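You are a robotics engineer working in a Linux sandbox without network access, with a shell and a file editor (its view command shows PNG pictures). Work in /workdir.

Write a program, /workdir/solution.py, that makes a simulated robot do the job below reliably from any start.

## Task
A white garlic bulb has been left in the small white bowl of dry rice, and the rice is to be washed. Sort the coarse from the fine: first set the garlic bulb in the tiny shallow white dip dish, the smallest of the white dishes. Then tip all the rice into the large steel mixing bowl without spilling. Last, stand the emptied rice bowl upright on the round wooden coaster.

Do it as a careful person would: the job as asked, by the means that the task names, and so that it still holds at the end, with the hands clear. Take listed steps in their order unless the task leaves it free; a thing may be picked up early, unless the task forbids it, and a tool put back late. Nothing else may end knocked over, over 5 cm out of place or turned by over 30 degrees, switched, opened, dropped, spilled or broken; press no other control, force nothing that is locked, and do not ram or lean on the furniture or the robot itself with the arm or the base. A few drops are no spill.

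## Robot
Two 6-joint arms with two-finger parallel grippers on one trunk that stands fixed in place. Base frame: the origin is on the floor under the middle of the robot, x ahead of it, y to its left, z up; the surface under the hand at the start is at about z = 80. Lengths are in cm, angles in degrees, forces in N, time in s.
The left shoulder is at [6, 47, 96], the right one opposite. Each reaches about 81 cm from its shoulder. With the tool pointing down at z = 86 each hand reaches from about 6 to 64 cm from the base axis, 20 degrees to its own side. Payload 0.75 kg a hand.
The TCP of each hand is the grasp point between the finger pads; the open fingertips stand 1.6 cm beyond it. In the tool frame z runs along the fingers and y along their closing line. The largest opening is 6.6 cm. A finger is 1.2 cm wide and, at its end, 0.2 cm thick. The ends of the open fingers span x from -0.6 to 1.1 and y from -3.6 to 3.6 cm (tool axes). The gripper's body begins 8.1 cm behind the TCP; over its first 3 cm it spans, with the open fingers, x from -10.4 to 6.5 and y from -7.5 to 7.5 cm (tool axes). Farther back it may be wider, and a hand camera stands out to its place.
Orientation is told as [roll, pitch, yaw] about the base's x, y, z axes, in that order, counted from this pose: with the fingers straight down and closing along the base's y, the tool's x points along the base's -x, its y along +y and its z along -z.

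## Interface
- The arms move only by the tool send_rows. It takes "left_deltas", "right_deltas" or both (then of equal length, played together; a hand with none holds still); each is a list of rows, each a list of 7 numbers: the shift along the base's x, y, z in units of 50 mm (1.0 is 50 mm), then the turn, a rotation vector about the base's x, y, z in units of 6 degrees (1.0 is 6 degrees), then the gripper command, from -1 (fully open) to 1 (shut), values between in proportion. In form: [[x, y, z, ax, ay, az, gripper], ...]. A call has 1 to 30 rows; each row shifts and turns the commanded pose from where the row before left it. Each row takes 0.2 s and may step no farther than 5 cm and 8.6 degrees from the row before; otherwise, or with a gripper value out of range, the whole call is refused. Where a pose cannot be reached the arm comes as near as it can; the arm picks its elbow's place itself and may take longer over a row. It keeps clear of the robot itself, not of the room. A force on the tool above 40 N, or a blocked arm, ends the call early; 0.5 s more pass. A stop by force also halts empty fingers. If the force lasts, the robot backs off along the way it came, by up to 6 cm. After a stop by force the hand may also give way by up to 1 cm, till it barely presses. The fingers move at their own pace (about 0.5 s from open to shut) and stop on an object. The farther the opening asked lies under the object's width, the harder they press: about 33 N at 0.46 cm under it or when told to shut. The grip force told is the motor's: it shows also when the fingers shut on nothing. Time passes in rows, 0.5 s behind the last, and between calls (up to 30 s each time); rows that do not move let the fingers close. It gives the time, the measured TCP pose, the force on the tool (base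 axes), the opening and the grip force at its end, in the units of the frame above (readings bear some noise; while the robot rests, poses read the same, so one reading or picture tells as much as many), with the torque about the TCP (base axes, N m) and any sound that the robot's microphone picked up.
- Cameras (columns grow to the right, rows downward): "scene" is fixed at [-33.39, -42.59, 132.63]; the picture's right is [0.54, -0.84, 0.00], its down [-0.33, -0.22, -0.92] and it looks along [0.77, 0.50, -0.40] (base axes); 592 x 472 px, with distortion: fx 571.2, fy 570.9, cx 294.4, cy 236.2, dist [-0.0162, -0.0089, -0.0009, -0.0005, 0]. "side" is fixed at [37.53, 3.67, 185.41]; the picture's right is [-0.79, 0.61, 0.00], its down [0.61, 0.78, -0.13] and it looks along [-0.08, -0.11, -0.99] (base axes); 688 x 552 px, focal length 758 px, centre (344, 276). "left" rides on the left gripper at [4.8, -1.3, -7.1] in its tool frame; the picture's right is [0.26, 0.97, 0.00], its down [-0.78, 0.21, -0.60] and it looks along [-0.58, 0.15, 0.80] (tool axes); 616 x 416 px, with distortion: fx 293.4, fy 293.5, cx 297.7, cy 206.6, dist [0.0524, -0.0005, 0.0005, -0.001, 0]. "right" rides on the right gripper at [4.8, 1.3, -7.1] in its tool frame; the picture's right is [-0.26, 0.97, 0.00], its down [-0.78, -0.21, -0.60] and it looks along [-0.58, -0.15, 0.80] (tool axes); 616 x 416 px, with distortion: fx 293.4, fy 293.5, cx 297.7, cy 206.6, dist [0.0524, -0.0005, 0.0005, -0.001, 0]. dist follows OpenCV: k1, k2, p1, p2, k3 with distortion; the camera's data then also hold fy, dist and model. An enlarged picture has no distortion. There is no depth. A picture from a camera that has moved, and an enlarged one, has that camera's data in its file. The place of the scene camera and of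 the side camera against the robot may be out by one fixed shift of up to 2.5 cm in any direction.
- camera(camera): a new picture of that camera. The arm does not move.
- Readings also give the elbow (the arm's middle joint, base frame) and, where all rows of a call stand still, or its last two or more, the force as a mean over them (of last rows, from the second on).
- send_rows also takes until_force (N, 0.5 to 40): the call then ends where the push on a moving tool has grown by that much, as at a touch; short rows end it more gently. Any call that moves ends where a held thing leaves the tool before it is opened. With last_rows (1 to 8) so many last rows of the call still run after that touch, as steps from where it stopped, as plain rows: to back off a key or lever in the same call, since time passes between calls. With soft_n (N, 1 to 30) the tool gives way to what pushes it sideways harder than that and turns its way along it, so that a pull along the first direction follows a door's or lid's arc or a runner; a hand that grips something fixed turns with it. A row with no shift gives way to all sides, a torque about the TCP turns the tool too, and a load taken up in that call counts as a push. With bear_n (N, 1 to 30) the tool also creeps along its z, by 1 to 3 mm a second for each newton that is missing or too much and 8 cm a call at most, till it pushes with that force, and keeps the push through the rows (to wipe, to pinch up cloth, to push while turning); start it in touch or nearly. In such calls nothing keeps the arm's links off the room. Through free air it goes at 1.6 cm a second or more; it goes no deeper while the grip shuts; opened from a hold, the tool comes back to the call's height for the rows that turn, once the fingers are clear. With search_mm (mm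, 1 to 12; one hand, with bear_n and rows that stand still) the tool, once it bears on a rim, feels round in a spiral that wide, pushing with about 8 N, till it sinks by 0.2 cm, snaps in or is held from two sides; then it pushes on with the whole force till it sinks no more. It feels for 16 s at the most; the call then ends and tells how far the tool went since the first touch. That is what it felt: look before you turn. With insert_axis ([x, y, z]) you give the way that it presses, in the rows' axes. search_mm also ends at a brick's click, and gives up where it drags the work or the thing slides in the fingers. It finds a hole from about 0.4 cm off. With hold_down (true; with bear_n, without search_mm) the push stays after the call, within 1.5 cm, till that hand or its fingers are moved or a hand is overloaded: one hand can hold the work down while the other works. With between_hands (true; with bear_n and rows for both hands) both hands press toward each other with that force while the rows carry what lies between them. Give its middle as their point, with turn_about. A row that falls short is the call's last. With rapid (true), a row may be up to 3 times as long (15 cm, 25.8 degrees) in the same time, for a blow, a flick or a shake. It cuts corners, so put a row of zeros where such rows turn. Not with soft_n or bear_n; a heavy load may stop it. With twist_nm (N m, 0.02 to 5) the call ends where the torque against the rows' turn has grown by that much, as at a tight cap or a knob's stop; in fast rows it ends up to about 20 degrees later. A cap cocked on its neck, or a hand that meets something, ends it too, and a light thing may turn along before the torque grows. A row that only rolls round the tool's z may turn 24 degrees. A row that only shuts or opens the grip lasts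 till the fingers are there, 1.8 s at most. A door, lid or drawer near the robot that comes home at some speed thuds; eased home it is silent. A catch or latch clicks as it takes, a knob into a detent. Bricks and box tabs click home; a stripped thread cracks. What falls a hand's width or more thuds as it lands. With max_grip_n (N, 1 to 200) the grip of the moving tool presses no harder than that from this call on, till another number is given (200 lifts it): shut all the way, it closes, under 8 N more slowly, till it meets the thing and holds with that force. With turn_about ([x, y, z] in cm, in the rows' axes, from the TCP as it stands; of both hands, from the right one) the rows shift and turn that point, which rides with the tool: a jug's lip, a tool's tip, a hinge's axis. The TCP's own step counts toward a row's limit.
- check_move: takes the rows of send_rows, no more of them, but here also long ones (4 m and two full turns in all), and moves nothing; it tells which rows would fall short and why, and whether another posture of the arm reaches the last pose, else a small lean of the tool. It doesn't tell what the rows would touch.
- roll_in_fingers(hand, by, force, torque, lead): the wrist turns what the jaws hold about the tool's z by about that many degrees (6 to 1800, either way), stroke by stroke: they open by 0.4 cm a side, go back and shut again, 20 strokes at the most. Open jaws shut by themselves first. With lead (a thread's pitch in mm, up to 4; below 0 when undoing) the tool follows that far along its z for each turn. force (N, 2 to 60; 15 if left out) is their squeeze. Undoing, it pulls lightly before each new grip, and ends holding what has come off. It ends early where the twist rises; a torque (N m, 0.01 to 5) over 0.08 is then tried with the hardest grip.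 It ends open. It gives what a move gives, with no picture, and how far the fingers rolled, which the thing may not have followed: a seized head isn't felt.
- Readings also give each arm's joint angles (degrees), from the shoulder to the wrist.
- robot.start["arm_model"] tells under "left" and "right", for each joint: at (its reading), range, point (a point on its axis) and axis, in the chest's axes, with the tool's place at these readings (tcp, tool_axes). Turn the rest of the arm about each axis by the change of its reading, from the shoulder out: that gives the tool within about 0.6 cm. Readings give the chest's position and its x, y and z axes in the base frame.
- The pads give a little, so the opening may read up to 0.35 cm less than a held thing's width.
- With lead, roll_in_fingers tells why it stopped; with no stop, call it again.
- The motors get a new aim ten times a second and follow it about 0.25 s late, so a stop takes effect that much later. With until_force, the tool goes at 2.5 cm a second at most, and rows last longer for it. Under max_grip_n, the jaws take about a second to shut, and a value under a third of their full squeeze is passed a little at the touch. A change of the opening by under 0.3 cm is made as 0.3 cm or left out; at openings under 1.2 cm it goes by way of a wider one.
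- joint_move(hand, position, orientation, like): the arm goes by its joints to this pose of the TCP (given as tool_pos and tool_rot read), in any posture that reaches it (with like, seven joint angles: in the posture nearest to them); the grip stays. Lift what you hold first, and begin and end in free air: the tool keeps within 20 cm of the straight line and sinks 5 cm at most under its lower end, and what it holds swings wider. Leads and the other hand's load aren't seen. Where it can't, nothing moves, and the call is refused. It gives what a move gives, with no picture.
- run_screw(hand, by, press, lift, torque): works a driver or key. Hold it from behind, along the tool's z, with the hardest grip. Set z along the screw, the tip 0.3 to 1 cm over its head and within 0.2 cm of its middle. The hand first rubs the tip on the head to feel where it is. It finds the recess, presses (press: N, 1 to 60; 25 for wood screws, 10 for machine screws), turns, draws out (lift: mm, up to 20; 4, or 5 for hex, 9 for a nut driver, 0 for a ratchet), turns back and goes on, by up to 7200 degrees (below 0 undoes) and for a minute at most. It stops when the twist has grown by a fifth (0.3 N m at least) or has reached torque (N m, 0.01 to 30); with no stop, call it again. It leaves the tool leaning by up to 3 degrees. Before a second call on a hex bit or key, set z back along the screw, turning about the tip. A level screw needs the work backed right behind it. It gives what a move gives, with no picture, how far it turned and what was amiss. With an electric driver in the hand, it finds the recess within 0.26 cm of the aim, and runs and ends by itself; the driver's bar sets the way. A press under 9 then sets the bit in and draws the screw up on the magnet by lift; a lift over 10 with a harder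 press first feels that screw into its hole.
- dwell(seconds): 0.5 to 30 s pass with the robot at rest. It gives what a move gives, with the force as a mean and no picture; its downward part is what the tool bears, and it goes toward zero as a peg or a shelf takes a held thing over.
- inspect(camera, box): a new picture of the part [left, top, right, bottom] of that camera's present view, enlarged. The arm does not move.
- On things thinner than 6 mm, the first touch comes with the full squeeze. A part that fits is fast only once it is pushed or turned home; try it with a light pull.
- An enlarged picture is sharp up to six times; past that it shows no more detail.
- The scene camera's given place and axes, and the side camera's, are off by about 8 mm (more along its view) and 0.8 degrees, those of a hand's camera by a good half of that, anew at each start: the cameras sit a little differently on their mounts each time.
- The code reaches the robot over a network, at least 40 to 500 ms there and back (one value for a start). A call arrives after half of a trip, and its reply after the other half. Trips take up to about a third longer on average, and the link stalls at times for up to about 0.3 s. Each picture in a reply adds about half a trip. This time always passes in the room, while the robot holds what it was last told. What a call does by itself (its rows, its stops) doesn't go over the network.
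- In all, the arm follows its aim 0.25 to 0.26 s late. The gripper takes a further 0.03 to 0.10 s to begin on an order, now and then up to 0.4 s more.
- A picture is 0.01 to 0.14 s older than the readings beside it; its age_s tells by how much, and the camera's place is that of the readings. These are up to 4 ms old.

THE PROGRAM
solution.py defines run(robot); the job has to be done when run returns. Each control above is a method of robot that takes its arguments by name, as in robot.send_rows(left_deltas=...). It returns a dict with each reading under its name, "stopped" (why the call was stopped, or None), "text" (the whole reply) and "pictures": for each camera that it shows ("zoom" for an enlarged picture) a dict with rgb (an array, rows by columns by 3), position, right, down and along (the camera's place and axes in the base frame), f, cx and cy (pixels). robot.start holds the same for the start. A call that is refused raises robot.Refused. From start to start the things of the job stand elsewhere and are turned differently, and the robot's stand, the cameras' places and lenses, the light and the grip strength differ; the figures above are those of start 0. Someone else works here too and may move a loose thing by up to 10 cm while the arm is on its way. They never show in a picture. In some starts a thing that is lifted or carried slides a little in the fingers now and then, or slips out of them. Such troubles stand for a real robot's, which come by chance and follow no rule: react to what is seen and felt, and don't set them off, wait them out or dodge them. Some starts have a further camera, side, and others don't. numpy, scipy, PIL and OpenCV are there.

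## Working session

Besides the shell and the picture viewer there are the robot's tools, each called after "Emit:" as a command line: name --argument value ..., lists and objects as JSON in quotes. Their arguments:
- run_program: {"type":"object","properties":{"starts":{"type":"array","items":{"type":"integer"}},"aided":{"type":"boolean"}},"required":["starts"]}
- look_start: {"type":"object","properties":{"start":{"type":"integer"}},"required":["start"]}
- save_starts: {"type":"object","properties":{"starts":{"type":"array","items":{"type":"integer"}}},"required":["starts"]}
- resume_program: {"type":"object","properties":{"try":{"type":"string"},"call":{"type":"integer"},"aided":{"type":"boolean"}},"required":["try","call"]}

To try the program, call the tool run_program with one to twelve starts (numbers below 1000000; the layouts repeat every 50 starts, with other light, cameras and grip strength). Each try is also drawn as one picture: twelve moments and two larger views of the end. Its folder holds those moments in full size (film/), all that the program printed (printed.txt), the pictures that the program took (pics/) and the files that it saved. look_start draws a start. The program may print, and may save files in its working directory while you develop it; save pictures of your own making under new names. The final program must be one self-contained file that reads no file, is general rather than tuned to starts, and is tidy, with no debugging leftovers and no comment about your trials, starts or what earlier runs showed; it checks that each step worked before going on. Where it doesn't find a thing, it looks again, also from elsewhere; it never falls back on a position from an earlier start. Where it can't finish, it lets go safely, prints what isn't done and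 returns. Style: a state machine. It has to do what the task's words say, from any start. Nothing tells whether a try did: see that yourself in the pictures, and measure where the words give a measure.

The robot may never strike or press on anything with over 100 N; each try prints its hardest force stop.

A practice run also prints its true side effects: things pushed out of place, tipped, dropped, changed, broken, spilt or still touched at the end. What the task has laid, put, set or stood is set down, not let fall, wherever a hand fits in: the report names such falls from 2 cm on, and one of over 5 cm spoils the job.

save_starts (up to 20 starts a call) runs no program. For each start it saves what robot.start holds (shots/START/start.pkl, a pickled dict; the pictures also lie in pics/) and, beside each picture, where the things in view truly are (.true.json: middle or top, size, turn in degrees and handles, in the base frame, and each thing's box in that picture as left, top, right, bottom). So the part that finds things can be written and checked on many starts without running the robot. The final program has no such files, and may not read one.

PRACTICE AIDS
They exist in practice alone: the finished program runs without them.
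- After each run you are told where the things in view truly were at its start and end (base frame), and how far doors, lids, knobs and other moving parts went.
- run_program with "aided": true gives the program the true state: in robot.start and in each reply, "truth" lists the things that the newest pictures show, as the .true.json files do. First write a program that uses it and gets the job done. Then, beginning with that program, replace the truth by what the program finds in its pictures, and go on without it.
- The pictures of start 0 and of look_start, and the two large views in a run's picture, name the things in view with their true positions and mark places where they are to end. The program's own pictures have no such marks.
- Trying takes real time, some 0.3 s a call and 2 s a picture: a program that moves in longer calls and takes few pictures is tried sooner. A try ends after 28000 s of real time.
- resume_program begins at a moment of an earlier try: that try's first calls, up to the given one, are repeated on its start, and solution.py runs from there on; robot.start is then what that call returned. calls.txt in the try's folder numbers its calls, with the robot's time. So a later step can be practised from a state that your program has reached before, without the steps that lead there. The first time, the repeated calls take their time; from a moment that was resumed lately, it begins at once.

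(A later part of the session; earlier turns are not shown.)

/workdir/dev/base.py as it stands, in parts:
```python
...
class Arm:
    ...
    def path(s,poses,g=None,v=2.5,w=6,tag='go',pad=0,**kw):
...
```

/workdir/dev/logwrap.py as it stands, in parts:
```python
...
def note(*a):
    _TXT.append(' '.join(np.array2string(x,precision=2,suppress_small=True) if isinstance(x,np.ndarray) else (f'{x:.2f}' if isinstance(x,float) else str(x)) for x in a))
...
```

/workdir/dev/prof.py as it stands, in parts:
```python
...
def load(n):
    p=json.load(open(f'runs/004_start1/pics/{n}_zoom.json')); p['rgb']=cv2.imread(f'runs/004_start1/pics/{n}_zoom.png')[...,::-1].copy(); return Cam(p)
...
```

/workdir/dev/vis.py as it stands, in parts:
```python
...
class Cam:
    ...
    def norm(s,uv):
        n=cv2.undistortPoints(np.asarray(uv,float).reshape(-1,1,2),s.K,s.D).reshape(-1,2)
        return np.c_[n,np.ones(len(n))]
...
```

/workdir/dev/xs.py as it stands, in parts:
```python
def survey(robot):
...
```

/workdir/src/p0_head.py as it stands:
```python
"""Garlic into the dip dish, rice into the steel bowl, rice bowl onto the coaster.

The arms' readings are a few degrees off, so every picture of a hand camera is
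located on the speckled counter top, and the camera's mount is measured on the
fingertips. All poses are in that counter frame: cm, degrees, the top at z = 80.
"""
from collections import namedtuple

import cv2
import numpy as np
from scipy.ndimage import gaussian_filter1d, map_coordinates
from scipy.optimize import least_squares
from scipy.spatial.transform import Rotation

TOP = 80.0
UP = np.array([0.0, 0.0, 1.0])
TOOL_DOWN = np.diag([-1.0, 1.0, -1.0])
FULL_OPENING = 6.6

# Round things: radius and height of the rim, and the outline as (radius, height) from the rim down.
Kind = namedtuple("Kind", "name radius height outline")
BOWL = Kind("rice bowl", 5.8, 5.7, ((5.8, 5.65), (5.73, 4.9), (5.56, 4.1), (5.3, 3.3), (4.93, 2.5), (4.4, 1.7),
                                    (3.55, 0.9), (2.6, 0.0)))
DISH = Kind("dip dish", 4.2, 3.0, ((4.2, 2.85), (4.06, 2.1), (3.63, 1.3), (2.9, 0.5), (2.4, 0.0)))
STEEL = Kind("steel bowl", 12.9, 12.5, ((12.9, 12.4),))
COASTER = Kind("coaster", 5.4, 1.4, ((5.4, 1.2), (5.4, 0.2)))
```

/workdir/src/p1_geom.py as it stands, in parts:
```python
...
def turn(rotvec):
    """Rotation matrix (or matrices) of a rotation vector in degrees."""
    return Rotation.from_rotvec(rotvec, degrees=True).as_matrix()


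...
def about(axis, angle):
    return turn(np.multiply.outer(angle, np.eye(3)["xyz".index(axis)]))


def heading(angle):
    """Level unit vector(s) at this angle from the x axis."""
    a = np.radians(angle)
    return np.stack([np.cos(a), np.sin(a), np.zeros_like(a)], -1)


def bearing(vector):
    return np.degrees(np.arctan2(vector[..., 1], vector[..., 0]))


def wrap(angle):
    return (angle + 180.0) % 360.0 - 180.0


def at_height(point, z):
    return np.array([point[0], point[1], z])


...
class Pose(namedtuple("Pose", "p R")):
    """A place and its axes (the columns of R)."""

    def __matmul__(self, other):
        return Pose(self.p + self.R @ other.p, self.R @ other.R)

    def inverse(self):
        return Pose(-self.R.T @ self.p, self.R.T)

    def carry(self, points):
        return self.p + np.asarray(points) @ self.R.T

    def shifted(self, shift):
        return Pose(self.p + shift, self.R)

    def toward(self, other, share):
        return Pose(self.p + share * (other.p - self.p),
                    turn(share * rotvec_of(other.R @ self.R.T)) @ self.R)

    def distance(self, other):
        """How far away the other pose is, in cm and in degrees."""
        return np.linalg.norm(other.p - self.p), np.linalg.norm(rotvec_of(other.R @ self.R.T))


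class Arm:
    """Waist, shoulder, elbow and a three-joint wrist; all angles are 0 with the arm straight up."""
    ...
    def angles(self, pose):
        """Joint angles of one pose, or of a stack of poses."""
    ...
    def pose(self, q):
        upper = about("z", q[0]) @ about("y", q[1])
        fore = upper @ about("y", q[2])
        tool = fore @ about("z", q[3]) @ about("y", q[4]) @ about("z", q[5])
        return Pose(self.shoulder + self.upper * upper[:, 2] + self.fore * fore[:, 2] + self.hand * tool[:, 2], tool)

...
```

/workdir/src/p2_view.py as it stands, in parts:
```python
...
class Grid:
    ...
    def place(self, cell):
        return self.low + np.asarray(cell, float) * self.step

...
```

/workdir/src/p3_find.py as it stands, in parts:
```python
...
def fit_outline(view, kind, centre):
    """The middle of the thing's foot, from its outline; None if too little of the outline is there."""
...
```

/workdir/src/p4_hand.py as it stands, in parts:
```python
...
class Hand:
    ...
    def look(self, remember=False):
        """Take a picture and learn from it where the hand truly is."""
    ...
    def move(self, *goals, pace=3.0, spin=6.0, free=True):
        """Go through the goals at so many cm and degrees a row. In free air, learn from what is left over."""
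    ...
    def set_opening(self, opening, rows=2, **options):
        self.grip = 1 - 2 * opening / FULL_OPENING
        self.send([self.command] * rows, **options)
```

```bash
cd /workdir && cat src/p4_hand.py dev/build.sh dev/logwrap.py dev/xs.py dev/x4.py dev/mont.py
```

```text
# ------------------------------------------------------------------ a hand

class Trouble(Exception):
    """A step could not be done as planned."""


class Hand:
    """Moves one arm in the counter frame, making up for the error of its readings and for its joints' friction."""

    FRICTION = np.array([0.15, 1.1, 0.55, 0.2, 0.4, 0.15])

    def __init__(self, robot, side, counter):
        self.robot, self.side, self.counter = robot, side, counter
        self.sign = 1 if side == "left" else -1
        self.reply = robot.start
        self.arm = Arm(robot.start["arm_model"][side], np.array(robot.start["chest position"]))
        self.told_mount = self.mount = self.arm.start.inverse() @ told_pose(robot.start["pictures"][side])
        self.shift, self.tilt = np.zeros(3), np.eye(3)
        self.command = self.reading
        self.sag, self.sense = np.zeros(6), np.zeros(6)
        self.grip = -1.0
        self.load = None

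    @property
    def reading(self):
        rotation = Rotation.from_euler("xyz", self.reply[self.side + "_tool_rot"], degrees=True)
        return Pose(np.array(self.reply[self.side + "_tool_pos"], float), rotation.as_matrix() @ TOOL_DOWN)

    @property
    def pose(self):
        reading = self.reading
        return Pose(reading.p + self.shift, self.tilt @ reading.R)

    @property
    def opening(self):
        return self.reply[self.side + "_width"]

    def as_read(self, pose):
        return Pose(pose.p - self.shift, self.tilt.T @ pose.R)

    def slack(self, pose):
        return self.arm.slack(self.as_read(pose))

    def view_of(self, picture):
        """The picture with the camera's presumed pose, and what the tool read when it was taken."""
        reading = told_pose(picture) @ self.told_mount.inverse()
        tool = Pose(reading.p + self.shift, self.tilt @ reading.R)
        view = View(picture, tool @ self.mount)
        for side in (1, -1):
            view.hide(tool.carry(finger_corners(self.opening, side)))
        return view, reading

    def adopt(self, view, reading):
        tool = view.pose @ self.mount.inverse()
        self.shift, self.tilt = tool.p - reading.p, tool.R @ reading.R.T

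    def picture(self):
        return self.robot.camera(camera=self.side)["pictures"][self.side]

    def look(self, remember=False):
        """Take a picture and learn from it where the hand truly is."""
        view, reading = self.view_of(self.picture())
        if self.load is not None:
            view.hide(self.pose.carry(self.load))
        view.located = self.counter.locate(view, remember)
        if view.located:
            self.adopt(view, reading)
        return view

    def send(self, commands, **options):
        """Play commanded poses, one a row."""
        rows = []
        for command in commands:
            shift, spin = command.p - self.command.p, rotvec_of(command.R @ self.command.R.T)
            parts = int(max(np.linalg.norm(shift) / 4.8, np.linalg.norm(spin) / 8.4)) + 1
            rows += [[float(v) for v in (*shift / parts / 5, *spin / parts / 6, self.grip)]] * parts
            self.command = command
        for first in range(0, len(rows), 30):
            self.reply = self.robot.send_rows(**{self.side + "_deltas": rows[first:first + 30]}, **options)
            if self.reply["stopped"]:
                self.command, self.sag, self.sense = self.reading, np.zeros(6), np.zeros(6)
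                raise Trouble(f"the {self.side} arm was stopped: {self.reply['stopped']}")

    def move(self, *goals, pace=3.0, spin=6.0, free=True):
        """Go through the goals at so many cm and degrees a row. In free air, learn from what is left over."""
        steps, last = [], self.pose
        for goal in goals:
            far, turned = last.distance(goal)
            count = max(1, int(np.ceil(max(far / pace, turned / spin))))
            steps += [last.toward(goal, (i + 1) / count) for i in range(count)]
            last = goal
        before, commands = self.arm.angles(self.reading), []
        for step in steps:
            q = self.arm.angles(self.as_read(step))
            change = wrap(q - before)
            moving = np.abs(change) > 0.08
            self.sense = np.where(moving, np.sign(change), self.sense)
            before = np.where(moving, q, before)
            commands.append(self.arm.pose(q + self.sag + self.FRICTION * self.sense))
        self.send(commands)
        if free:
            left_over = wrap(q - self.arm.angles(self.reading))
            self.sag = np.clip(self.sag + np.clip(left_over, -1.5, 1.5), -4, 4)

    def settle(self, goal, within=0.12, tries=3, **how):
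        """Move, and correct until the tool is there."""
        self.move(goal, **how)
        for _ in range(tries):
            far, turned = self.pose.distance(goal)
            if far < within and turned < 1.0:
                break
            self.move(goal, **how)

    def set_opening(self, opening, rows=2, **options):
        self.grip = 1 - 2 * opening / FULL_OPENING
        self.send([self.command] * rows, **options)

#!/bin/bash
cd /workdir; cat src/p0_head.py src/p1_geom.py src/p2_view.py src/p3_find.py src/p4_hand.py "$@" dev/logwrap.py > solution.py; python3 -m py_compile solution.py

# ---- development logging
import pickle as _pk, traceback as _tb, time as _tm
_LOG=[]; _TXT=[]
def note(*a):
    _TXT.append(' '.join(np.array2string(x,precision=2,suppress_small=True) if isinstance(x,np.ndarray) else (f'{x:.2f}' if isinstance(x,float) else str(x)) for x in a))
class _Proxy:
    def __init__(s,r): s._r=r; s.start=r.start; s.Refused=r.Refused; s.n=0; _LOG.append(('start',{},dict(r.start)))
    def __getattr__(s,name):
        def call(**kw):
            r=getattr(s._r,name)(**kw); s.n+=1; _LOG.append((name,kw,dict(r)))
            side='left' if 'left_deltas' in kw else 'right'
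            if name=='send_rows':
                note(f'  #{s.n}',r['time_s'],side[0],len(kw[side+'_deltas']),r[side+'_tool_pos'],r[side+'_tool_rot'],'F',r[side+'_ft_force'],'w',r[side+'_width'],r[side+'_finger_force'],r['stopped'] or '',*[f'{k}={v}' for k,v in r.items() if k not in _LOG[0][2] and 'mean force' not in k and 'allow a turn' not in k and k!='truth'])
            else: note(f'  #{s.n}',name,kw.get('camera',''))
            return r
        return call
_look=Hand.look
def _look2(self,*a,**k):
    v=_look(self,*a,**k); _LOG.append(('view',dict(side=self.side,pose=tuple(v.pose),located=v.located,clear=np.packbits(v.clear),tool=tuple(self.pose),mount=tuple(self.mount)),None))
    note('     located',v.located,'tool',self.pose.p,'shift',self.shift,'tilt',rotvec_of(self.tilt)); return v
Hand.look=_look2
_run=run
def run(robot):
    t=_tm.process_time()
    try: _run(_Proxy(robot))
    except Exception: note(_tb.format_exc()); print(_tb.format_exc()[-600:])
    note('cpu',_tm.process_time()-t)
    _pk.dump(_LOG,open('log.pkl','wb')); open('notes.txt','w').write('\n'.join(_TXT)+'\n')

def survey(robot):
    counter=Counter(); H={s:Hand(robot,s,counter) for s in ('right','left')}
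    pics={s:[robot.start['pictures'][s]] for s in H}
    home=lambda h:Pose(np.array([30,47.*h.sign,116]),TOOL_DOWN)
    if abs(H['left'].pose.p[1])<30: H['left'].move(Pose(np.array([30,36.,116]),TOOL_DOWN))
    for s,h in H.items():
        for x,y,z in ((29,9,109),(34,21,107),(29,33,112)):
            h.move(Pose(np.array([x,y*h.sign,z],float),TOOL_DOWN)); pics[s].append(h.picture())
    groups=[];reads={}
    for s,h in H.items():
        m=measure_mount([h.view_of(p)[0] for p in pics[s]],h.told_mount); note(s,'mount',m.p-h.mount.p,rotvec_of(m.R@h.mount.R.T)); h.mount=m
        vr=[h.view_of(p) for p in pics[s]]; groups.append([v for v,r in vr]); reads[s]=vr
    note('links',counter.build(groups))
    for s,h in H.items():
        for v,r in reads[s]:
            h.adopt(v,r); note(s,h.shift,rotvec_of(h.tilt))
            _LOG.append(('survey',dict(side=s,pose=tuple(v.pose),clear=np.packbits(v.clear),rgb=v.rgb.astype(np.uint8),mount=tuple(h.mount)),None))
    return counter,H,[v for g in groups for v in g]
def zoom(robot,cam,pt,half):
    c=robot.start['pictures'][cam]; d=np.array(pt)-c['position']
    u=c['cx']+c['f']*d@c['right']/(d@c['along']); v=c['cy']+c['f']*d@c['down']/(d@c['along'])
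    h=half*c['f']/(d@c['along']); H,W=c['rgb'].shape[:2]
    box=[int(max(0,u-h)),int(max(0,v-h*.8)),int(min(W,u+h)),int(min(H,v+h*.8))]
    if box[2]-box[0]<20 or box[3]-box[1]<20: return
    r=robot.inspect(camera=cam,box=box); tr(r); return r
def tr(r):
    for t in r.get('truth',[]):
        if t['name'] in ('garlic bulb','small rice bowl','dip dish') or 'rice' in t['name']: note('       truth',t['name'],t['centre'],t.get('tilt'),t.get('foot_top_z'))
def grip_pose(side,beta,az,depth=0.5,alpha=9):
    """tool pose in the frame of the bowl's foot"""
    er=heading(0.);et=heading(90.)
    wall=np.cos(np.radians(alpha))*UP+np.sin(np.radians(alpha))*er
    n=np.cross(et,wall)
    back=np.cos(np.radians(beta))*wall+side*np.sin(np.radians(beta))*et
    z=-back; y=-side*n*-1; x=np.cross(y,z)
    if x@et*side<0: y=-y;x=-x
    R=np.stack([x,y,z],1)
    tip=5.66*er+5.7*UP-wall*depth
    p=tip-R@np.array([0.4,0,0.4])
    Z=about('z',az); return Pose(Z@p,Z@R)
def run(robot):
    counter,H,views=survey(robot)
    T={t['name']:np.array(t['centre']) for t in robot.start['truth']}
    h=H['right']; B=T['small rice bowl']; D=T['dip dish']; H['left'].move(Pose(np.array([30,47.,116]),TOOL_DOWN))
    R=about('z',bearing(B-h.arm.shoulder))@TOOL_DOWN
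    h.move(Pose(at_height(D,97),R)); v=h.look(True); D=fit_outline(v,DISH,D); note('dish',D)
    for z in (97,92,88.5):
        h.move(Pose(at_height(B,z)-R[:,0]*.38,R)); v=h.look(True); B=fit_outline(v,BOWL,B); note('bowl',B)
    for z in (2.2+4,2.2+2.6,2.2+1.3):
        g=Pose(B+UP*z-R[:,0]*.38,R); h.move(g,pace=.6); note('err',h.pose.p-g.p)
    h.look(); zoom(robot,'scene',B+UP*5,9)
    h.set_opening(0,rows=5,max_grip_n=15); h.look()
    h.move(g.shifted(UP*3),pace=.5); h.look(); zoom(robot,'scene',B+UP*5,9)
    h.move(g.shifted(UP*9),pace=1); h.look(); zoom(robot,'scene',B+UP*5,9)
    g=Pose(D+UP*12-R[:,0]*.38,R); h.move(g,pace=2); h.look()
    for z in (7,5,4,3.5,3,2.6):
        g=Pose(D+UP*z-R[:,0]*.38,R); h.move(g,pace=.6,free=z>4); note('err',h.pose.p-g.p)
    h.look(); zoom(robot,'scene',D+UP*3,9)
    h.set_opening(6.3,rows=3); h.move(g.shifted(UP*3),pace=.6); h.set_opening(6.6); h.move(g.shifted(UP*12)); h.look(); zoom(robot,'scene',D+UP*3,9)
    h.move(Pose(at_height(B,95),R)); v=h.look(); B=fit_outline(v,BOWL,B); note('bowl',B)
    zoom(robot,'side',B+UP*5,14)
import sys,cv2,numpy as np
def mont(paths,out,cols,scale=1.0,labels=None):
    ims=[]
    for k,p in enumerate(paths):
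        im=cv2.imread(p) if isinstance(p,str) else p
        im=cv2.resize(im,None,fx=scale,fy=scale,interpolation=cv2.INTER_AREA if scale<1 else cv2.INTER_CUBIC)
        if labels: cv2.putText(im,str(labels[k]),(5,20),0,0.6,(0,255,255),2)
        ims.append(im)
    h=max(i.shape[0] for i in ims);w=max(i.shape[1] for i in ims)
    rows=(len(ims)+cols-1)//cols
    M=np.zeros((rows*h,cols*w,3),np.uint8)
    for k,i in enumerate(ims): M[k//cols*h:k//cols*h+i.shape[0],k%cols*w:k%cols*w+i.shape[1]]=i
    cv2.imwrite(out,M)
if __name__=='__main__':
    mont(sys.argv[4:],sys.argv[1],int(sys.argv[2]),float(sys.argv[3]),[p.split('/')[-1][:-4] if 'shots' not in p else p.split('/')[1] for p in sys.argv[4:]])
```

```bash
cd /workdir && ls runs/007_start7 runs/007_start7/pics runs/007_start7/film; cat runs/007_start7/notes.txt | cut -c1-220 | tail -75; cat shots/7/pics/000_scene.true.json | head -c 3000
```

```text
runs/007_start7:
calls.txt
film
film.png
log.pkl
notes.txt
pics
printed.txt
solution.py

runs/007_start7/film:
00_0s.png
01_5s.png
02_12s.png
03_18s.png
04_25s.png
05_31s.png
06_31s.png
07_37s.png
08_42s.png
09_50s.png
10_56s.png
11_56s.png

runs/007_start7/pics:
000_left.json
000_left.png
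000_right.json
000_right.png
000_scene.json
000_scene.png
000_side.json
000_side.png
002_right.json
002_right.png
004_right.json
004_right.png
006_right.json
006_right.png
009_left.json
009_left.png
011_left.json
011_left.png
014_left.json
014_left.png
018_right.json
018_right.png
020_right.json
020_right.png
022_right.json
022_right.png
024_right.json
024_right.png
029_right.json
029_right.png
030_zoom.json
030_zoom.png
032_right.json
032_right.png
035_right.json
035_right.png
036_zoom.json
036_zoom.png
038_right.json
038_right.png
039_zoom.json
039_zoom.png
042_right.json
042_right.png
050_right.json
050_right.png
051_zoom.json
051_zoom.png
057_right.json
057_right.png
058_zoom.json
058_zoom.png
061_right.json
061_right.png
bowl [ 44.78 -21.92  79.91]
  #22 24.70 r 4 [45.16, -21.67, 86.03] [3.4, -1.4, 30.6] F [-2.7, -0.8, 4.8] w 6.60 0.10 
err [-0.04  0.05 -0.13]
  #23 25.80 r 3 [45.38, -21.79, 84.93] [3.0, -2.2, 30.5] F [1.6, 1.9, 6.1] w 6.60 0.10 
err [ 0.18 -0.07  0.17]
  #24 27.00 r 3 [45.2, -21.61, 83.59] [3.0, -2.2, 30.8] F [-5.9, -6.6, 7.0] w 6.55 0.00 
err [0.   0.11 0.13]
  #25 camera right
     located True tool [ 45.01 -21.6   83.6 ] shift [-0.19  0.01  0.01] tilt [-3.49  0.11  2.28]
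  #26 inspect scene
       truth garlic bulb [45.2, -21.9, 83.8] 2 [81.1, 86.4]
       truth dip dish [36.3, -6.1, 81.5] 0 [80.0, 83.0]
       truth small rice bowl [45.0, -22.0, 82.9] 1 [80.0, 85.8]
  #27 29.20 r 5 [45.08, -21.58, 83.25] [3.0, -1.8, 30.8] F [-0.6, -2.5, 4.1] w 5.45 13.10 
  #28 camera right
     located True tool [ 44.92 -21.56  83.23] shift [-0.16  0.02 -0.02] tilt [-3.45  0.07  2.35]
  #29 31.40 r 7 [45.3, -21.79, 86.13] [2.6, -1.6, 30.3] F [-0.3, 0.6, -9.4] w 5.42 13.60 
  #30 camera right
     located True tool [ 45.19 -21.78  86.05] shift [-0.11  0.01 -0.08] tilt [-3.52  0.02  2.12]
  #31 inspect scene
       truth garlic bulb [45.4, -22.0, 86.7] 3 [83.9, 89.4]
       truth dip dish [36.3, -6.1, 81.5] 0 [80.0, 83.0]
       truth small rice bowl [45.0, -22.0, 82.8] 0 [80.0, 85.7]
  #32 33.70 r 7 [45.24, -21.63, 92.67] [3.4, -1.8, 30.1] F [0.5, 0.1, -8.6] w 5.40 13.20 
  #33 camera right
     located True tool [ 45.16 -21.66  92.57] shift [-0.08 -0.03 -0.1 ] tilt [-3.67 -0.1   1.66]
  #34 inspect scene
       truth garlic bulb [45.3, -21.9, 93.1] 3 [90.4, 95.9]
       truth dip dish [36.3, -6.1, 81.5] 0 [80.0, 83.0]
       truth small rice bowl [45.0, -22.0, 82.8] 0 [80.0, 85.7]
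  #35 36.60 r 10 [36.39, -5.93, 92.34] [2.7, -2.2, 31.2] F [-11.3, -16.2, -2.7] w 5.40 13.10 
  #36 camera right
     located True tool [36.48 -6.09 92.31] shift [ 0.09 -0.16 -0.03] tilt [-3.31 -1.13  1.42]
  #37 39.20 r 9 [36.23, -5.78, 87.33] [3.5, -0.5, 31.1] F [1.3, 2.9, 5.4] w 5.40 13.60 
err [-0.06 -0.03 -0.06]
  #38 40.60 r 4 [36.46, -5.73, 85.3] [3.4, -0.9, 31.2] F [1.5, 0.9, 4.5] w 5.40 13.50 
err [ 0.17  0.02 -0.09]
  #39 41.50 r 2 [36.14, -5.65, 84.4] [3.6, -0.8, 31.5] F [1.8, 1.7, 5.2] w 5.40 13.90 
err [-0.15  0.1   0.01]
  #40 42.30 r 1 [36.1, -5.73, 83.93] [3.5, -0.7, 31.3] F [1.2, 1.8, 4.7] w 5.40 13.60 
err [-0.19  0.02  0.04]
  #41 43.00 r 1 [36.1, -5.76, 83.51] [3.5, -0.8, 31.3] F [1.9, 1.9, 4.2] w 5.40 13.30 
err [-0.19 -0.01  0.12]
  #42 43.80 r 1 [36.31, -5.63, 83.1] [3.3, -1.1, 31.4] F [-9.8, -12.6, 2.8] w 5.40 13.70 
err [0.02 0.12 0.11]
  #43 camera right
     located True tool [36.3  -5.74 83.07] shift [-0.01 -0.11 -0.03] tilt [-3.22 -0.95  2.09]
  #44 inspect scene
       truth garlic bulb [36.4, -5.9, 83.5] 3 [80.8, 86.3]
       truth dip dish [36.3, -6.1, 81.5] 0 [80.0, 83.0]
       truth small rice bowl [45.0, -22.0, 82.8] 0 [80.0, 85.7]
  #45 50.10 r 3 [36.44, -5.53, 83.13] [3.6, -1.6, 31.3] F [1.3, 2.6, 6.8] w 5.83 0.00 
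  #46 51.60 r 5 [36.3, -5.83, 85.75] [3.1, -0.7, 30.7] F [-0.8, 0.6, -10.3] w 5.90 0.00 
  #47 52.60 r 2 [36.37, -5.83, 85.89] [3.1, -0.8, 30.7] F [3.7, 6.3, -8.6] w 6.20 0.00 
  #48 54.00 r 4 [36.51, -5.83, 95.31] [3.1, -0.9, 30.3] F [0.4, 0.3, -9.8] w 6.20 0.00 
  #49 camera right
     located True tool [36.62 -6.   95.24] shift [ 0.11 -0.17 -0.07] tilt [-3.32 -1.1   1.14]
  #50 inspect scene
       truth garlic bulb [36.8, -5.8, 95.3] 7 [92.4, 98.2]
       truth dip dish [36.6, -6.5, 93.4] 6 [91.4, 95.4]
       truth small rice bowl [45.0, -22.0, 82.8] 0 [80.0, 85.7]
  #51 56.10 r 6 [44.48, -21.46, 95.21] [3.9, -0.9, 31.6] F [18.7, 11.2, -1.2] w 6.20 0.20 
  #52 camera right
     located True tool [ 44.42 -21.53  95.1 ] shift [-0.06 -0.07 -0.11] tilt [-3.72 -0.13  1.48]
bowl None
Traceback (most recent call last):
  File "solution.py", line 675, in run
    try: _run(_Proxy(robot))
         ~~~~^^^^^^^^^^^^^^^
  File "solution.py", line 649, in run
    zoom(robot,'side',B+UP*5,14)
                      ~^~~~~
TypeError: unsupported operand type(s) for +: 'NoneType' and 'float'

cpu 6.47
{"time_s": 0.0, "things": [{"name": "garlic bulb", "centre": [45.0, -22.0, 83.3], "size": [5.6, 5.6, 5.1], "yaw": -90.0, "tilt": 0, "foot_top_z": [80.7, 85.8], "box": [246, 360, 301, 396]}, {"name": "dip dish", "centre": [36.3, -6.1, 81.5], "size": [8.5, 8.3, 3.0], "yaw": 18.0, "tilt": 0, "foot_top_z": [80.0, 83.0], "box": [261, 305, 327, 344]}, {"name": "small rice bowl", "centre": [45.0, -22.0, 82.8], "size": [11.6, 11.6, 5.7], "yaw": -90.0, "tilt": 0, "foot_top_z": [80.0, 85.7], "box": [212, 340, 333, 434]}, {"name": "steel mixing bowl", "centre": [43.0, 16.0, 86.2], "size": [26.0, 25.6, 12.5], "yaw": -90.0, "tilt": 0, "foot_top_z": [80.0, 92.5], "box": [329, 202, 512, 313]}, {"name":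 "round wooden coaster", "centre": [52.0, -10.0, 80.7], "size": [10.8, 10.8, 1.4], "yaw": -90.0, "tilt": 0, "foot_top_z": [80.0, 81.4], "box": [342, 354, 444, 413]}, {"name": "scrap of leek skin", "centre": [29.0, 62.3, 80.1], "size": [0.8, 0.5, 0.3], "yaw": -85.0, "tilt": 0, "foot_top_z": [80.0, 80.3]}, {"name": "bamboo chopping board", "centre": [45.4, 64.5, 80.9], "size": [33.3, 22.9, 1.8], "yaw": -90.0, "tilt": 0, "foot_top_z": [80.0, 81.8], "box": [500, 218, 584, 262]}, {"name": "leek", "centre": [56.1, 58.6, 82.9], "size": [43.6, 4.4, 2.3], "yaw": -90.0, "tilt": 0, "foot_top_z": [81.8, 84.1], "box": [525, 210, 584, 268]}]}
```

View /workdir/start0/pics/000_scene.png

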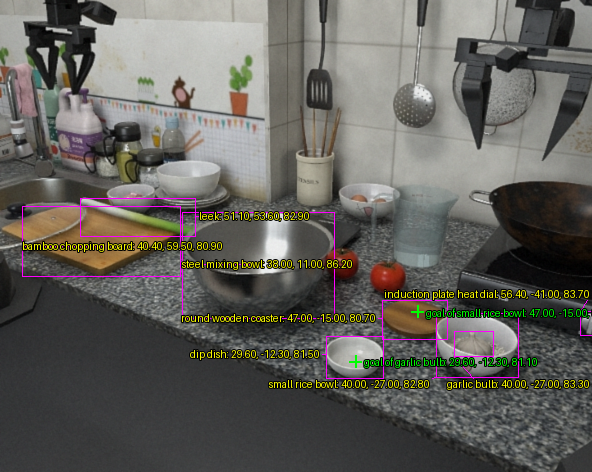

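```bash
cd /workdir && cat > dev/lay.py <<'E'
import json,glob,numpy as np
def truth(s):
    T={}
    for f in glob.glob(f'/workdir/shots/{s}/pics/*.true.json'):
        for t in json.load(open(f))['things']: T[t['name']]=t
    return T
N=dict(bowl='small rice bowl',dish='dip dish',steel='steel mixing bowl',coaster='round wooden coaster',garlic='garlic bulb')
if __name__=='__main__':
  for s in range(50):
    T=truth(s); R=np.array([6,-47]);L=np.array([6,47])
    print(s,*[f"{k[0]}({T[n]['centre'][0]:.0f},{T[n]['centre'][1]:.0f}) R{np.hypot(*(T[n]['centre'][:2]-R)):.0f}/L{np.hypot(*(T[n]['centre'][:2]-L)):.0f}" if n in T else k+'?' for k,n in N.items() if k!='garlic'],T[N['garlic']]['foot_top_z'],T[N['garlic']]['yaw'])
E
python3 dev/lay.py; python3 - <<'E'
import pickle
s=pickle.load(open('/workdir/shots/7/start.pkl','rb'))
print(s['arm_model']['right'])
E
```

```text
0 b(40,-27) R39/L81 d(30,-12) R42/L64 s(38,11) R66/L48 c(47,-15) R52/L74 [80.7, 85.8] -90.0
1 b(40,-22) R42/L77 d(32,-8) R47/L61 s(38,16) R71/L45 c(47,-10) R55/L70 [80.7, 85.8] -90.0
2 b(40,-22) R42/L77 d(32,-9) R46/L62 s(34,17) R70/L41 c(47,-10) R55/L70 [80.7, 85.8] -90.0
3 b(40,-27) R39/L81 d(28,-15) R39/L66 s(33,5) R59/L49 c(47,-15) R52/L74 [80.7, 85.8] -90.0
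4 b(45,-27) R44/L84 d(35,-8) R49/L63 s(40,17) R73/L45 c(52,-15) R56/L77 [80.7, 85.8] -90.0
5 b(40,-17) R45/L72 d(35,-4) R52/L59 s(34,18) R71/L40 c(47,-5) R59/L66 [80.7, 85.8] -90.0
6 b(45,-17) R49/L75 d(32,-5) R50/L58 s(41,25) R81/L42 c(48,-2) R62/L65 [80.7, 85.8] -90.0
7 b(45,-22) R46/L79 d(36,-6) R51/L61 s(43,16) R73/L48 c(52,-10) R59/L73 [80.7, 85.8] -90.0
8 b(40,-22) R42/L77 d(34,-6) R49/L60 s(38,16) R71/L45 c(47,-10) R55/L70 [80.7, 85.8] -90.0
9 b(45,-17) R49/L75 d(36,-3) R53/L59 s(43,21) R77/L45 c(52,-5) R62/L69 [80.7, 85.8] -90.0
10 b(40,-27) R39/L81 d(30,-9) R45/L61 s(38,11) R66/L48 c(42,-11) R51/L68 [80.7, 85.8] -90.0
11 b(40,-17) R45/L72 d(32,-2) R52/L55 s(36,19) R72/L41 c(47,-5) R59/L66 [80.7, 85.8] -90.0
12 b(40,-22) R42/L77 d(28,-10) R43/L61 s(36,19) R73/L41 c(47,-10) R55/L70 [80.7, 85.8] -90.0
13 b(40,-22) R42/L77 d(32,-8) R47/L61 s(34,17) R70/L41 c(47,-10) R55/L70 [80.7, 85.8] -90.0
14 b(40,-22) R42/L77 d(34,-6) R50/L60 s(36,21) R74/L40 c(47,-10) R55/L70 [80.7, 85.8] -90.0
15 b(40,-22) R42/L77 d(29,-7) R46/L58 s(34,14) R67/L43 c(43,-8) R54/L66 [80.7, 85.8] -90.0
16 b(40,-27) R39/L81 d(27,-10) R42/L61 s(34,11) R64/L46 c(47,-15) R52/L74 [80.7, 85.8] -90.0
17 b(40,-17) R45/L72 d(33,1) R55/L54 s(34,21) R74/L38 c(47,-5) R59/L66 [80.7, 85.8] -90.0
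18 b(40,-22) R42/L77 d(32,-6) R49/L59 s(38,16) R71/L45 c(47,-10) R55/L70 [80.7, 85.8] -90.0
19 b(40,-17) R45/L72 d(32,-1) R53/L54 s(38,21) R75/L41 c(47,-5) R59/L66 [80.7, 85.8] -90.0
20 b(45,-22) R46/L79 d(41,-7) R53/L65 s(39,12) R68/L48 c(52,-10) R59/L73 [80.7, 85.8] -90.0
21 b(45,-27) R44/L84 d(38,-11) R48/L66 s(40,17) R73/L45 c(52,-15) R56/L77 [80.7, 85.8] -90.0
22 b(40,-22) R42/L77 d(29,-5) R48/L57 s(38,16) R71/L45 c(47,-10) R55/L70 [80.7, 85.8] -90.0
23 b(40,-22) R42/L77 d(30,-6) R47/L58 s(37,22) R76/L40 c(47,-10) R55/L70 [80.7, 85.8] -90.0
24 b(40,-22) R42/L77 d(34,-6) R50/L60 s(38,16) R71/L45 c(47,-10) R55/L70 [80.7, 85.8] -90.0
25 b(45,-27) R44/L84 d(35,-8) R49/L62 s(38,12) R67/L47 c(52,-15) R56/L77 [80.7, 85.8] -90.0
26 b(45,-17) R49/L75 d(37,-4) R53/L60 s(41,24) R79/L42 c(52,-5) R62/L69 [80.7, 85.8] -90.0
27 b(45,-22) R46/L79 d(38,-8) R50/L64 s(43,16) R73/L48 c(52,-10) R59/L73 [80.7, 85.8] -90.0
28 b(40,-27) R39/L81 d(35,-13) R45/L66 s(34,8) R61/L48 c(47,-15) R52/L74 [80.7, 85.8] -90.0
29 b(40,-22) R42/L77 d(28,0) R52/L52 s(33,21) R74/L37 c(47,-10) R55/L70 [80.7, 85.8] -90.0
30 b(40,-27) R39/L81 d(34,-10) R46/L64 s(38,11) R66/L48 c(47,-15) R52/L74 [80.7, 85.8] -90.0
31 b(40,-27) R39/L81 d(34,-13) R44/L66 s(34,14) R67/L43 c(47,-15) R52/L74 [80.7, 85.8] -90.0
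32 b(40,-22) R42/L77 d(27,-11) R42/L62 s(35,20) R73/L40 c(42,-2) R57/L61 [80.7, 85.8] -90.0
33 b(40,-27) R39/L81 d(30,-11) R44/L63 s(38,11) R66/L48 c(43,-13) R50/L70 [80.7, 85.8] -90.0
34 b(40,-22) R42/L77 d(28,-4) R49/L55 s(33,16) R69/L41 c(42,-6) R55/L65 [80.7, 85.8] -90.0
35 b(40,-22) R42/L77 d(29,-7) R46/L59 s(35,20) R73/L39 c(47,-10) R55/L70 [80.7, 85.8] -90.0
36 b(40,-27) R39/L81 d(29,-12) R41/L63 s(34,9) R63/L47 c(47,-15) R52/L74 [80.7, 85.8] -90.0
37 b(45,-22) R46/L79 d(36,-8) R49/L63 s(43,16) R73/L48 c(52,-10) R59/L73 [80.7, 85.8] -90.0
38 b(45,-22) R46/L79 d(32,-19) R38/L71 s(38,12) R67/L48 c(52,-10) R59/L73 [80.7, 85.8] -90.0
39 b(40,-17) R45/L72 d(28,-5) R47/L57 s(38,21) R75/L41 c(47,-5) R59/L66 [80.7, 85.8] -90.0
40 b(40,-22) R42/L77 d(30,-6) R48/L58 s(38,16) R71/L45 c(47,-10) R55/L70 [80.7, 85.8] -90.0
41 b(40,-22) R42/L77 d(30,-7) R46/L59 s(35,18) R72/L41 c(47,-10) R55/L70 [80.7, 85.8] -90.0
42 b(40,-22) R42/L77 d(36,-4) R52/L59 s(35,16) R69/L43 c(47,-10) R55/L70 [80.7, 85.8] -90.0
43 b(45,-27) R44/L84 d(33,-10) R46/L63 s(39,13) R68/L47 c(52,-15) R56/L77 [80.7, 85.8] -90.0
44 b(40,-17) R45/L72 d(28,-0) R52/L52 s(38,21) R75/L41 c(47,-5) R59/L66 [80.7, 85.8] -90.0
45 b(45,-7) R56/L67 d(35,11) R65/L46 s(40,32) R86/L37 c(52,5) R69/L62 [80.7, 85.8] -90.0
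46 b(40,-12) R49/L68 d(33,4) R57/L51 s(38,26) R80/L38 c(47,0) R62/L62 [80.7, 85.8] -90.0
47 b(40,-27) R39/L81 d(30,-10) R44/L61 s(34,11) R65/L46 c(42,-12) R50/L70 [80.7, 85.8] -90.0
48 b(40,-22) R42/L77 d(28,-12) R41/L63 s(35,11) R65/L46 c(47,-10) R55/L70 [80.7, 85.8] -90.0
49 b(45,-27) R44/L84 d(36,-11) R47/L66 s(39,15) R70/L46 c(52,-15) R56/L77 [80.7, 85.8] -90.0
{'at': [49.08, 2.61, 0.0, 64.88, 0.05, 113.07, 48.99], 'range': [[-175.0, 175.0], [-104.0, 70.0], [0.0, 0.0], [2.0, 178.0], [-175.0, 175.0], [-105.0, 126.0], [-175.0, 175.0]], 'point': [[6.0, -47.0, -4.8], [6.0, -47.0, 0.0], [6.0, -47.0, 0.0], [10.79, -41.47, 29.7], [22.89, -27.51, 37.36], [28.94, -20.53, 41.19], [28.87, -20.6, 30.71]], 'axis': [[0.0, 0.0, 1.0], [-0.7557, 0.655, 0.0], [0.0, 0.0, 0.0], [-0.7557, 0.655, 0.0], [0.605, 0.6981, 0.3829], [-0.7559, 0.6547, 0.0008], [-0.007, -0.0069, -1.0]], 'slides': [False, False, False, False, False, False, False], 'tcp': [28.81, -20.67, 21.21], 'tool_axes': [[-1.0, -0.0011, 0.0062], [-0.0011, 1.0, -0.0069], [-0.0062, -0.0069, -1.0]]}
```

```bash
cd /workdir && python3 dev/mont.py /tmp/m.png 2 1.0 runs/007_start7/pics/024_right.png runs/007_start7/pics/038_right.png runs/007_start7/pics/061_right.png runs/007_start7/film/07_37s.png
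```

```text
(no output)
```

View /tmp/m.png

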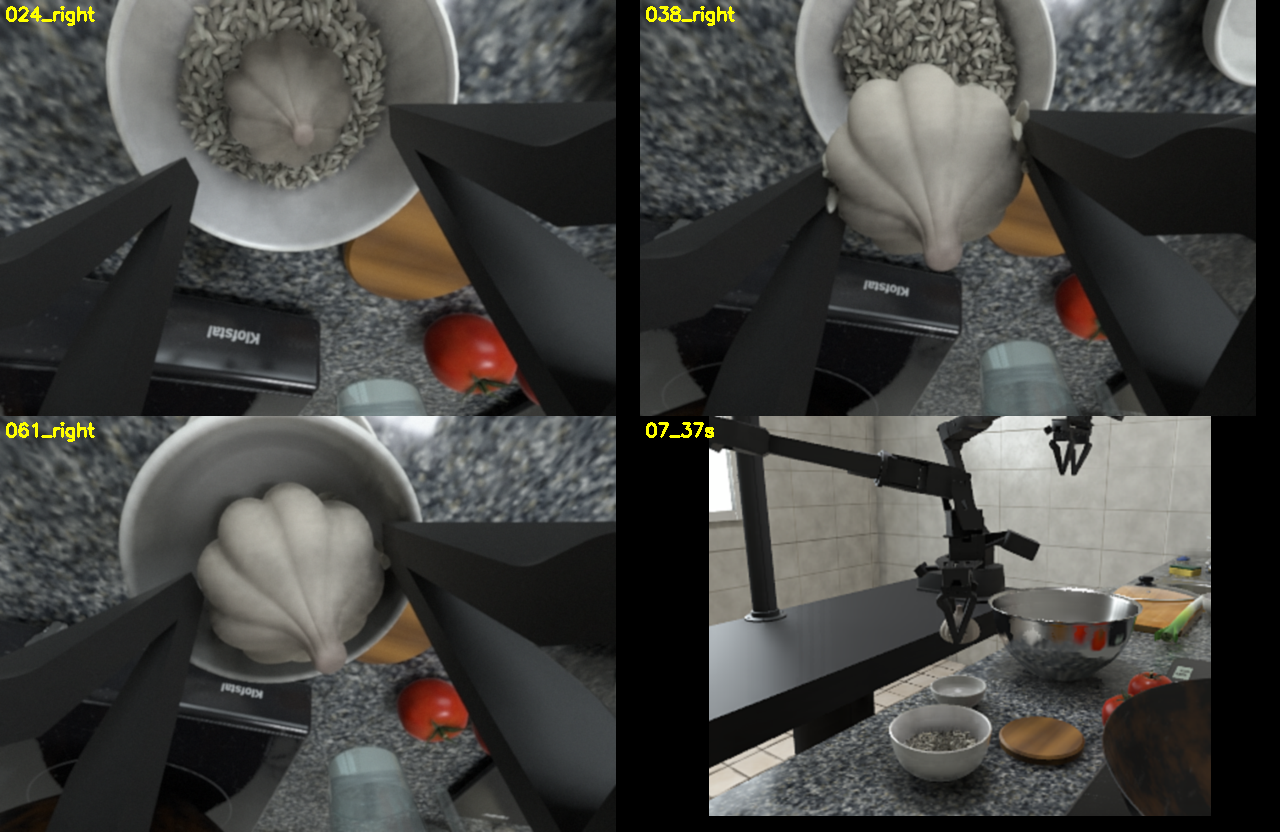

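```bash
cd /workdir && python3 - <<'E'
import re
s=open('src/p1_geom.py').read()
s=s.replace('''        return Pose(self.p + self.R @ other.p, self.R @ other.R)
''','''        return Pose(self.p + (self.R @ other.p[..., None])[..., 0], self.R @ other.R)
''')
s=s.replace('''        return self.p + np.asarray(points) @ self.R.T
''','''        return self.p[..., None, :] + np.asarray(points) @ np.swapaxes(self.R, -1, -2)
''')
s=s.replace('''    return Rotation.from_rotvec(rotvec, degrees=True).as_matrix()
''','''    matrices = Rotation.from_rotvec(np.reshape(rotvec, (-1, 3)), degrees=True).as_matrix()
    return matrices.reshape(np.shape(rotvec) + (3,))
''')
s=s.replace('"""A place and its axes (the columns of R)."""','"""A place and its axes (the columns of R), or a stack of such."""')
open('src/p1_geom.py','w').write(s)
E
cat > dev/plan0.py <<'E'
import sys,pickle,time
sys.path.insert(0,'/workdir/dev')
exec(open('/workdir/src/p0_head.py').read()+open('/workdir/src/p1_geom.py').read())
from lay import truth,N
HAND=np.array([(x,y,z) for z in (-8.1,-11.5) for x,y in ((-10.4,-3),(-10.4,3),(-6,-3),(-6,3),(6.5,-3),(6.5,3),(-2.5,-7.5),(2.5,-7.5),(-2.5,7.5),(2.5,7.5))]
   +[(x,y,z) for z in (-16,-21) for x,y in ((4,0),(-4,0),(0,4),(0,-4))]+[(x,y,-4.5) for x in(-2,2.4) for y in (-3.8,3.8)]+[(6.5,0,-6)])
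def rim_grip(lean,flip,depth=2.2,alpha=9):
    wall=about('y',alpha)
    R=wall@about('x',lean)@about('z',90*flip)@TOOL_DOWN
    tip=np.array([5.68,0,5.7])-depth*wall[:,2]
    return Pose(tip-R@np.array([0.43,0,1.6]),R)
def clearance(tool,steel):
    pts=tool.carry(HAND)
    out=np.linalg.norm(pts[...,:2]-steel[:2],axis=-1)-13
    up=pts[...,2]-92.5
    return np.minimum(np.maximum(out,up),pts[...,2]-85.5).min(-1)
def slack(arm,pose):
    return np.minimum(arm.slack(pose),(arm.angles(pose)[...,4]-10)/5)
for s in (0,1,6,9,20,23,26,45,46):
    st=pickle.load(open(f'/workdir/shots/{s}/start.pkl','rb')); T=truth(s)
    P={k:at_height(T[n]['centre'],80) for k,n in N.items()}
    for side in ('right','left'):
        arm=Arm(st['arm_model'][side],np.array(st['chest position']))
        out=[]
        for lean in (0,15,30,45):
          best=(-99,)
          for sg in ((1,-1) if lean else (1,)):
           for flip in (1,-1):
            G=rim_grip(lean*sg,flip)
            yaw=np.arange(-180,180,10.)
            def stand(p):
                r=[]
                for dz in (0,15):
                    t=Pose(p+UP*dz,about('z',yaw))@G
                    r.append(np.minimum(slack(arm,t),clearance(t,P['steel'])+1))
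                return np.min(r,0)
            pick=stand(P['bowl']);place=stand(P['coaster']+UP*1.4)
            lam,psi,th=np.meshgrid(np.arange(90,271,10.),yaw,np.arange(0,126,12.5),indexing='ij')
            R=about('z',psi)@about('y',th)@about('z',-lam)
            L=5.8*heading(lam)+5.7*UP
            toward=(arm.shoulder-P['steel'])*[1,1,0]; toward/=np.linalg.norm(toward)
            lip=P['steel']-2*heading(psi)+2*toward+UP*np.interp(th,[0,60],[20,13.5])[...,None]
            t=Pose(lip-(R@L[...,None])[...,0],R)@G
            lift=np.maximum(0,2.0-(t.carry(HAND)[...,2].min(-1)-92.5))
            t=Pose(t.p+UP*lift[...,None],t.R)
            q=arm.angles(t)
            sc=slack(arm,t).min(-1); sc=np.where(np.abs(np.diff(q,axis=2)).max((-1,-2))<45,sc,-9)
            val=np.minimum(sc,4)-0.3*lift.max(-1)
            i=np.unravel_index(val.argmax(),val.shape)
            tot=min(pick.max(),place.max(),sc[i],4)-0.3*lift[i].max()
            if tot>best[0]: best=(tot,f'b{lean*sg} f{flip} pick{pick.max():.1f} pl{place.max():.1f} pour{sc[i]:.1f} lift{lift[i].max():.1f} lam{lam[i][0]:.0f} psi{psi[i][0]:.0f}')
          out.append(best[1] if best[0]>-3 else '-')
        print(s,side[0],' | '.join(out))
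E
python3 dev/plan0.py
```

```text
0 r - | b15 f-1 pick3.6 pl5.0 pour1.9 lift9.1 lam230 psi150 | b30 f1 pick2.5 pl3.9 pour3.7 lift6.2 lam200 psi150 | b45 f1 pick0.1 pl1.5 pour4.3 lift1.3 lam170 psi150
0 l - | - | - | -
1 r - | - | b30 f-1 pick1.5 pl2.9 pour2.0 lift8.0 lam210 psi150 | b45 f1 pick0.1 pl1.5 pour3.3 lift3.6 lam190 psi150
1 l - | - | - | b45 f-1 pick-2.2 pl-0.8 pour4.2 lift0.0 lam90 psi-150
6 r - | - | - | -
6 l - | - | - | b-45 f-1 pick-0.2 pl1.5 pour4.4 lift0.5 lam200 psi-120
9 r - | - | - | -
9 l - | - | - | b-45 f-1 pick-0.2 pl1.1 pour4.6 lift0.5 lam200 psi-120
20 r - | b15 f-1 pick3.6 pl5.0 pour0.4 lift9.1 lam230 psi150 | b30 f1 pick2.5 pl3.9 pour3.4 lift7.9 lam210 psi150 | b45 f1 pick0.1 pl1.5 pour4.3 lift2.3 lam180 psi150
20 l - | - | - | -
23 r - | - | - | b-45 f-1 pick0.1 pl1.5 pour0.5 lift6.0 lam160 psi-20
23 l - | - | - | b45 f-1 pick-2.2 pl-0.8 pour5.3 lift0.0 lam90 psi-140
26 r - | - | - | -
26 l - | - | - | b-45 f-1 pick-0.2 pl1.5 pour4.5 lift0.5 lam200 psi-120
45 r - | - | - | -
45 l - | b15 f-1 pick-0.1 pl2.8 pour4.1 lift2.4 lam140 psi-160 | b30 f1 pick2.5 pl3.9 pour4.9 lift1.9 lam160 psi80 | b45 f1 pick0.1 pl1.5 pour4.3 lift0.5 lam160 psi50
46 r - | - | - | -
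46 l - | b15 f-1 pick-1.5 pl2.2 pour4.3 lift2.5 lam130 psi-170 | b30 f1 pick1.8 pl3.9 pour4.1 lift1.9 lam160 psi60 | b45 f1 pick0.1 pl1.5 pour4.4 lift0.5 lam160 psi40
```

```bash
cd /workdir && cat > dev/x5.py <<'E'

def zoom(robot,cam,pt,half):
    if cam not in robot.start['pictures']: return
    c=robot.start['pictures'][cam]; d=np.array(pt)-c['position']
    u=c['cx']+c['f']*d@c['right']/(d@c['along']); v=c['cy']+c['f']*d@c['down']/(d@c['along'])
    h=half*c['f']/(d@c['along']); H,W=c['rgb'].shape[:2]
    box=[int(max(0,u-h)),int(max(0,v-h*.8)),int(min(W,u+h)),int(min(H,v+h*.8))]
    if box[2]-box[0]<20 or box[3]-box[1]<20: return
    r=robot.inspect(camera=cam,box=box); tr(r); return r
def tr(r):
    for t in r.get('truth',[]):
        if t['name'] in ('garlic bulb','small rice bowl','dip dish') or 'rice' in t['name']: note('       truth',t['name'],t['centre'],t.get('tilt'),t.get('foot_top_z'))
def rim_grip(lean,flip,depth=2.2,alpha=9):
    wall=about('y',alpha)
    R=wall@about('x',lean)@about('z',90*flip)@TOOL_DOWN
    tip=np.array([5.68,0,5.7])-depth*wall[:,2]
    return Pose(tip-R@np.array([0.43,0,1.6]),R)
def run(robot):
    counter,H,views=survey(robot)
    T={t['name']:np.array(t['centre']) for t in robot.start['truth']}
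    h=H['right']; B=T['small rice bowl']; D=T['dip dish']; S=at_height(T['steel mixing bowl'],80); C=at_height(T['round wooden coaster'],81.4)
    key=(round(D[0]),round(D[1]),round(S[0]),round(S[1]))
    lean,flip,lam,psi,lift,depth={(30,-12,38,11):(30,1,200,150,5,2.2),(32,-8,38,16):(45,1,190,150,2,2.0),(28,-15,33,5):(40,-1,190,150,0,2.0)}[key]
    H['left'].move(Pose(np.array([25,55.,116]),TOOL_DOWN))
    R=about('z',bearing(B-h.arm.shoulder))@TOOL_DOWN
    h.move(Pose(at_height(D,97),R)); v=h.look(True); D=fit_outline(v,DISH,D); note('dish',D)
    for z in (97,89):
        h.move(Pose(at_height(B,z)-R[:,0]*.38,R)); v=h.look(True); B=fit_outline(v,BOWL,B); note('bowl',B)
    for z in (6.2,4.1):
        g=Pose(at_height(B,80+z)-R[:,0]*.38,R); h.move(g,pace=.6); note('err',h.pose.p-g.p)
    h.set_opening(0,rows=5,max_grip_n=15); zoom(robot,'scene',B+UP*5,9)
    h.move(g.shifted(UP*3),g.shifted(UP*6),pace=.8); h.look(); zoom(robot,'scene',B+UP*5,9)
    g=Pose(at_height(D,90)-R[:,0]*.38,R); h.move(g,pace=2); h.look()
    for z in (6,4.2):
        g=Pose(at_height(D,80+z)-R[:,0]*.38,R); h.move(g,pace=.6,free=z>5); note('err',h.pose.p-g.p)
    zoom(robot,'scene',D+UP*3,9)
    h.set_opening(h.opening+.6,rows=2,max_grip_n=200); h.move(g.shifted(UP*4),pace=.8); h.set_opening(6.6); h.move(g.shifted(UP*12)); h.look(); zoom(robot,'scene',D+UP*3,9)
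    h.move(Pose(at_height(B,95),R)); v=h.look(); B=at_height(fit_outline(v,BOWL,B),80); note('bowl',B)
    G=rim_grip(lean,flip,depth)
    def yaw_for(P):
        yaw=np.arange(-180,180,5.); t=Pose(P,about('z',yaw))@G
        return yaw[np.argmin(np.abs(wrap(bearing(t.R[...,2])-bearing(P-h.arm.shoulder))))]
    y0=yaw_for(B); b0=Pose(B,about('z',y0)); g=b0@G; note('yaw',y0,h.arm.angles(g))
    h.set_opening(3.0)
    h.move(g.shifted(UP*9)); h.look(); h.move(g.shifted(UP*4),pace=1.5); v=h.look(); note('bowl',fit_outline(v,BOWL,B))
    h.move(g.shifted(UP*1.5),pace=.8); h.move(g,pace=.6); note('err',h.pose.p-g.p); h.look(); zoom(robot,'scene',B+UP*5,12)
    h.set_opening(1.3); h.set_opening(0,rows=3); h.look(); zoom(robot,'scene',B+UP*5,12)
    h.move(g.shifted(UP*3),pace=.6); h.look(); zoom(robot,'scene',B+UP*7,12)
    h.move(g.shifted(UP*15),pace=1.5); h.look(); zoom(robot,'scene',B+UP*19,12)
    L=5.8*heading(lam)+5.7*UP; toward=(h.arm.shoulder-S)*[1,1,0]; toward/=np.linalg.norm(toward)
    def pour(th):
        R=about('z',psi)@about('y',th)@about('z',-lam)
        lip=S-2*heading(psi)+2*toward+UP*np.interp(th,[0,60,90,125],[20,13.5,13.5,13.5+lift])
        return Pose(lip-R@L,R)
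    def go(a,b,n,**k): h.move(*[a.toward(b,(i+1)/n)@G for i in range(n)],**k)
    go(b0.shifted(UP*15),pour(30),6,pace=2,spin=5); h.look(); zoom(robot,'scene',S+UP*15,18)
    for th in (50,65,80,95,110,125):
        h.move(pour(th),pace=1,spin=2.5) if False else h.move(pour(th)@G,pace=1,spin=2.5)
        note('theta',th,'err',h.pose.p-(pour(th)@G).p,h.arm.angles(h.reading)); h.look(); zoom(robot,'scene',S+UP*15,18)
    h.move(*[pour(th)@G for th in (110,90,60,30)],pace=2,spin=6)
    b2=Pose(C,about('z',yaw_for(C)))
    go(pour(30),b2.shifted(UP*14),6,pace=2,spin=5); h.look()
    g=b2@G
    h.move(g.shifted(UP*3),pace=1.5); h.look(); zoom(robot,'scene',C+UP*5,12)
    h.move(g.shifted(UP*1),pace=.6); h.move(g.shifted(UP*-.2),pace=.4,free=False); h.look(); zoom(robot,'scene',C+UP*5,12)
    h.set_opening(1.8,rows=3); h.move(g.shifted(UP*5),pace=.8); h.set_opening(6.6)
    h.move(Pose(at_height(C,100),R)); h.look(); zoom(robot,'scene',C+UP*5,12); zoom(robot,'side',S,22)
E
dev/build.sh dev/xs.py dev/x5.py
```

```text
(no output)
```

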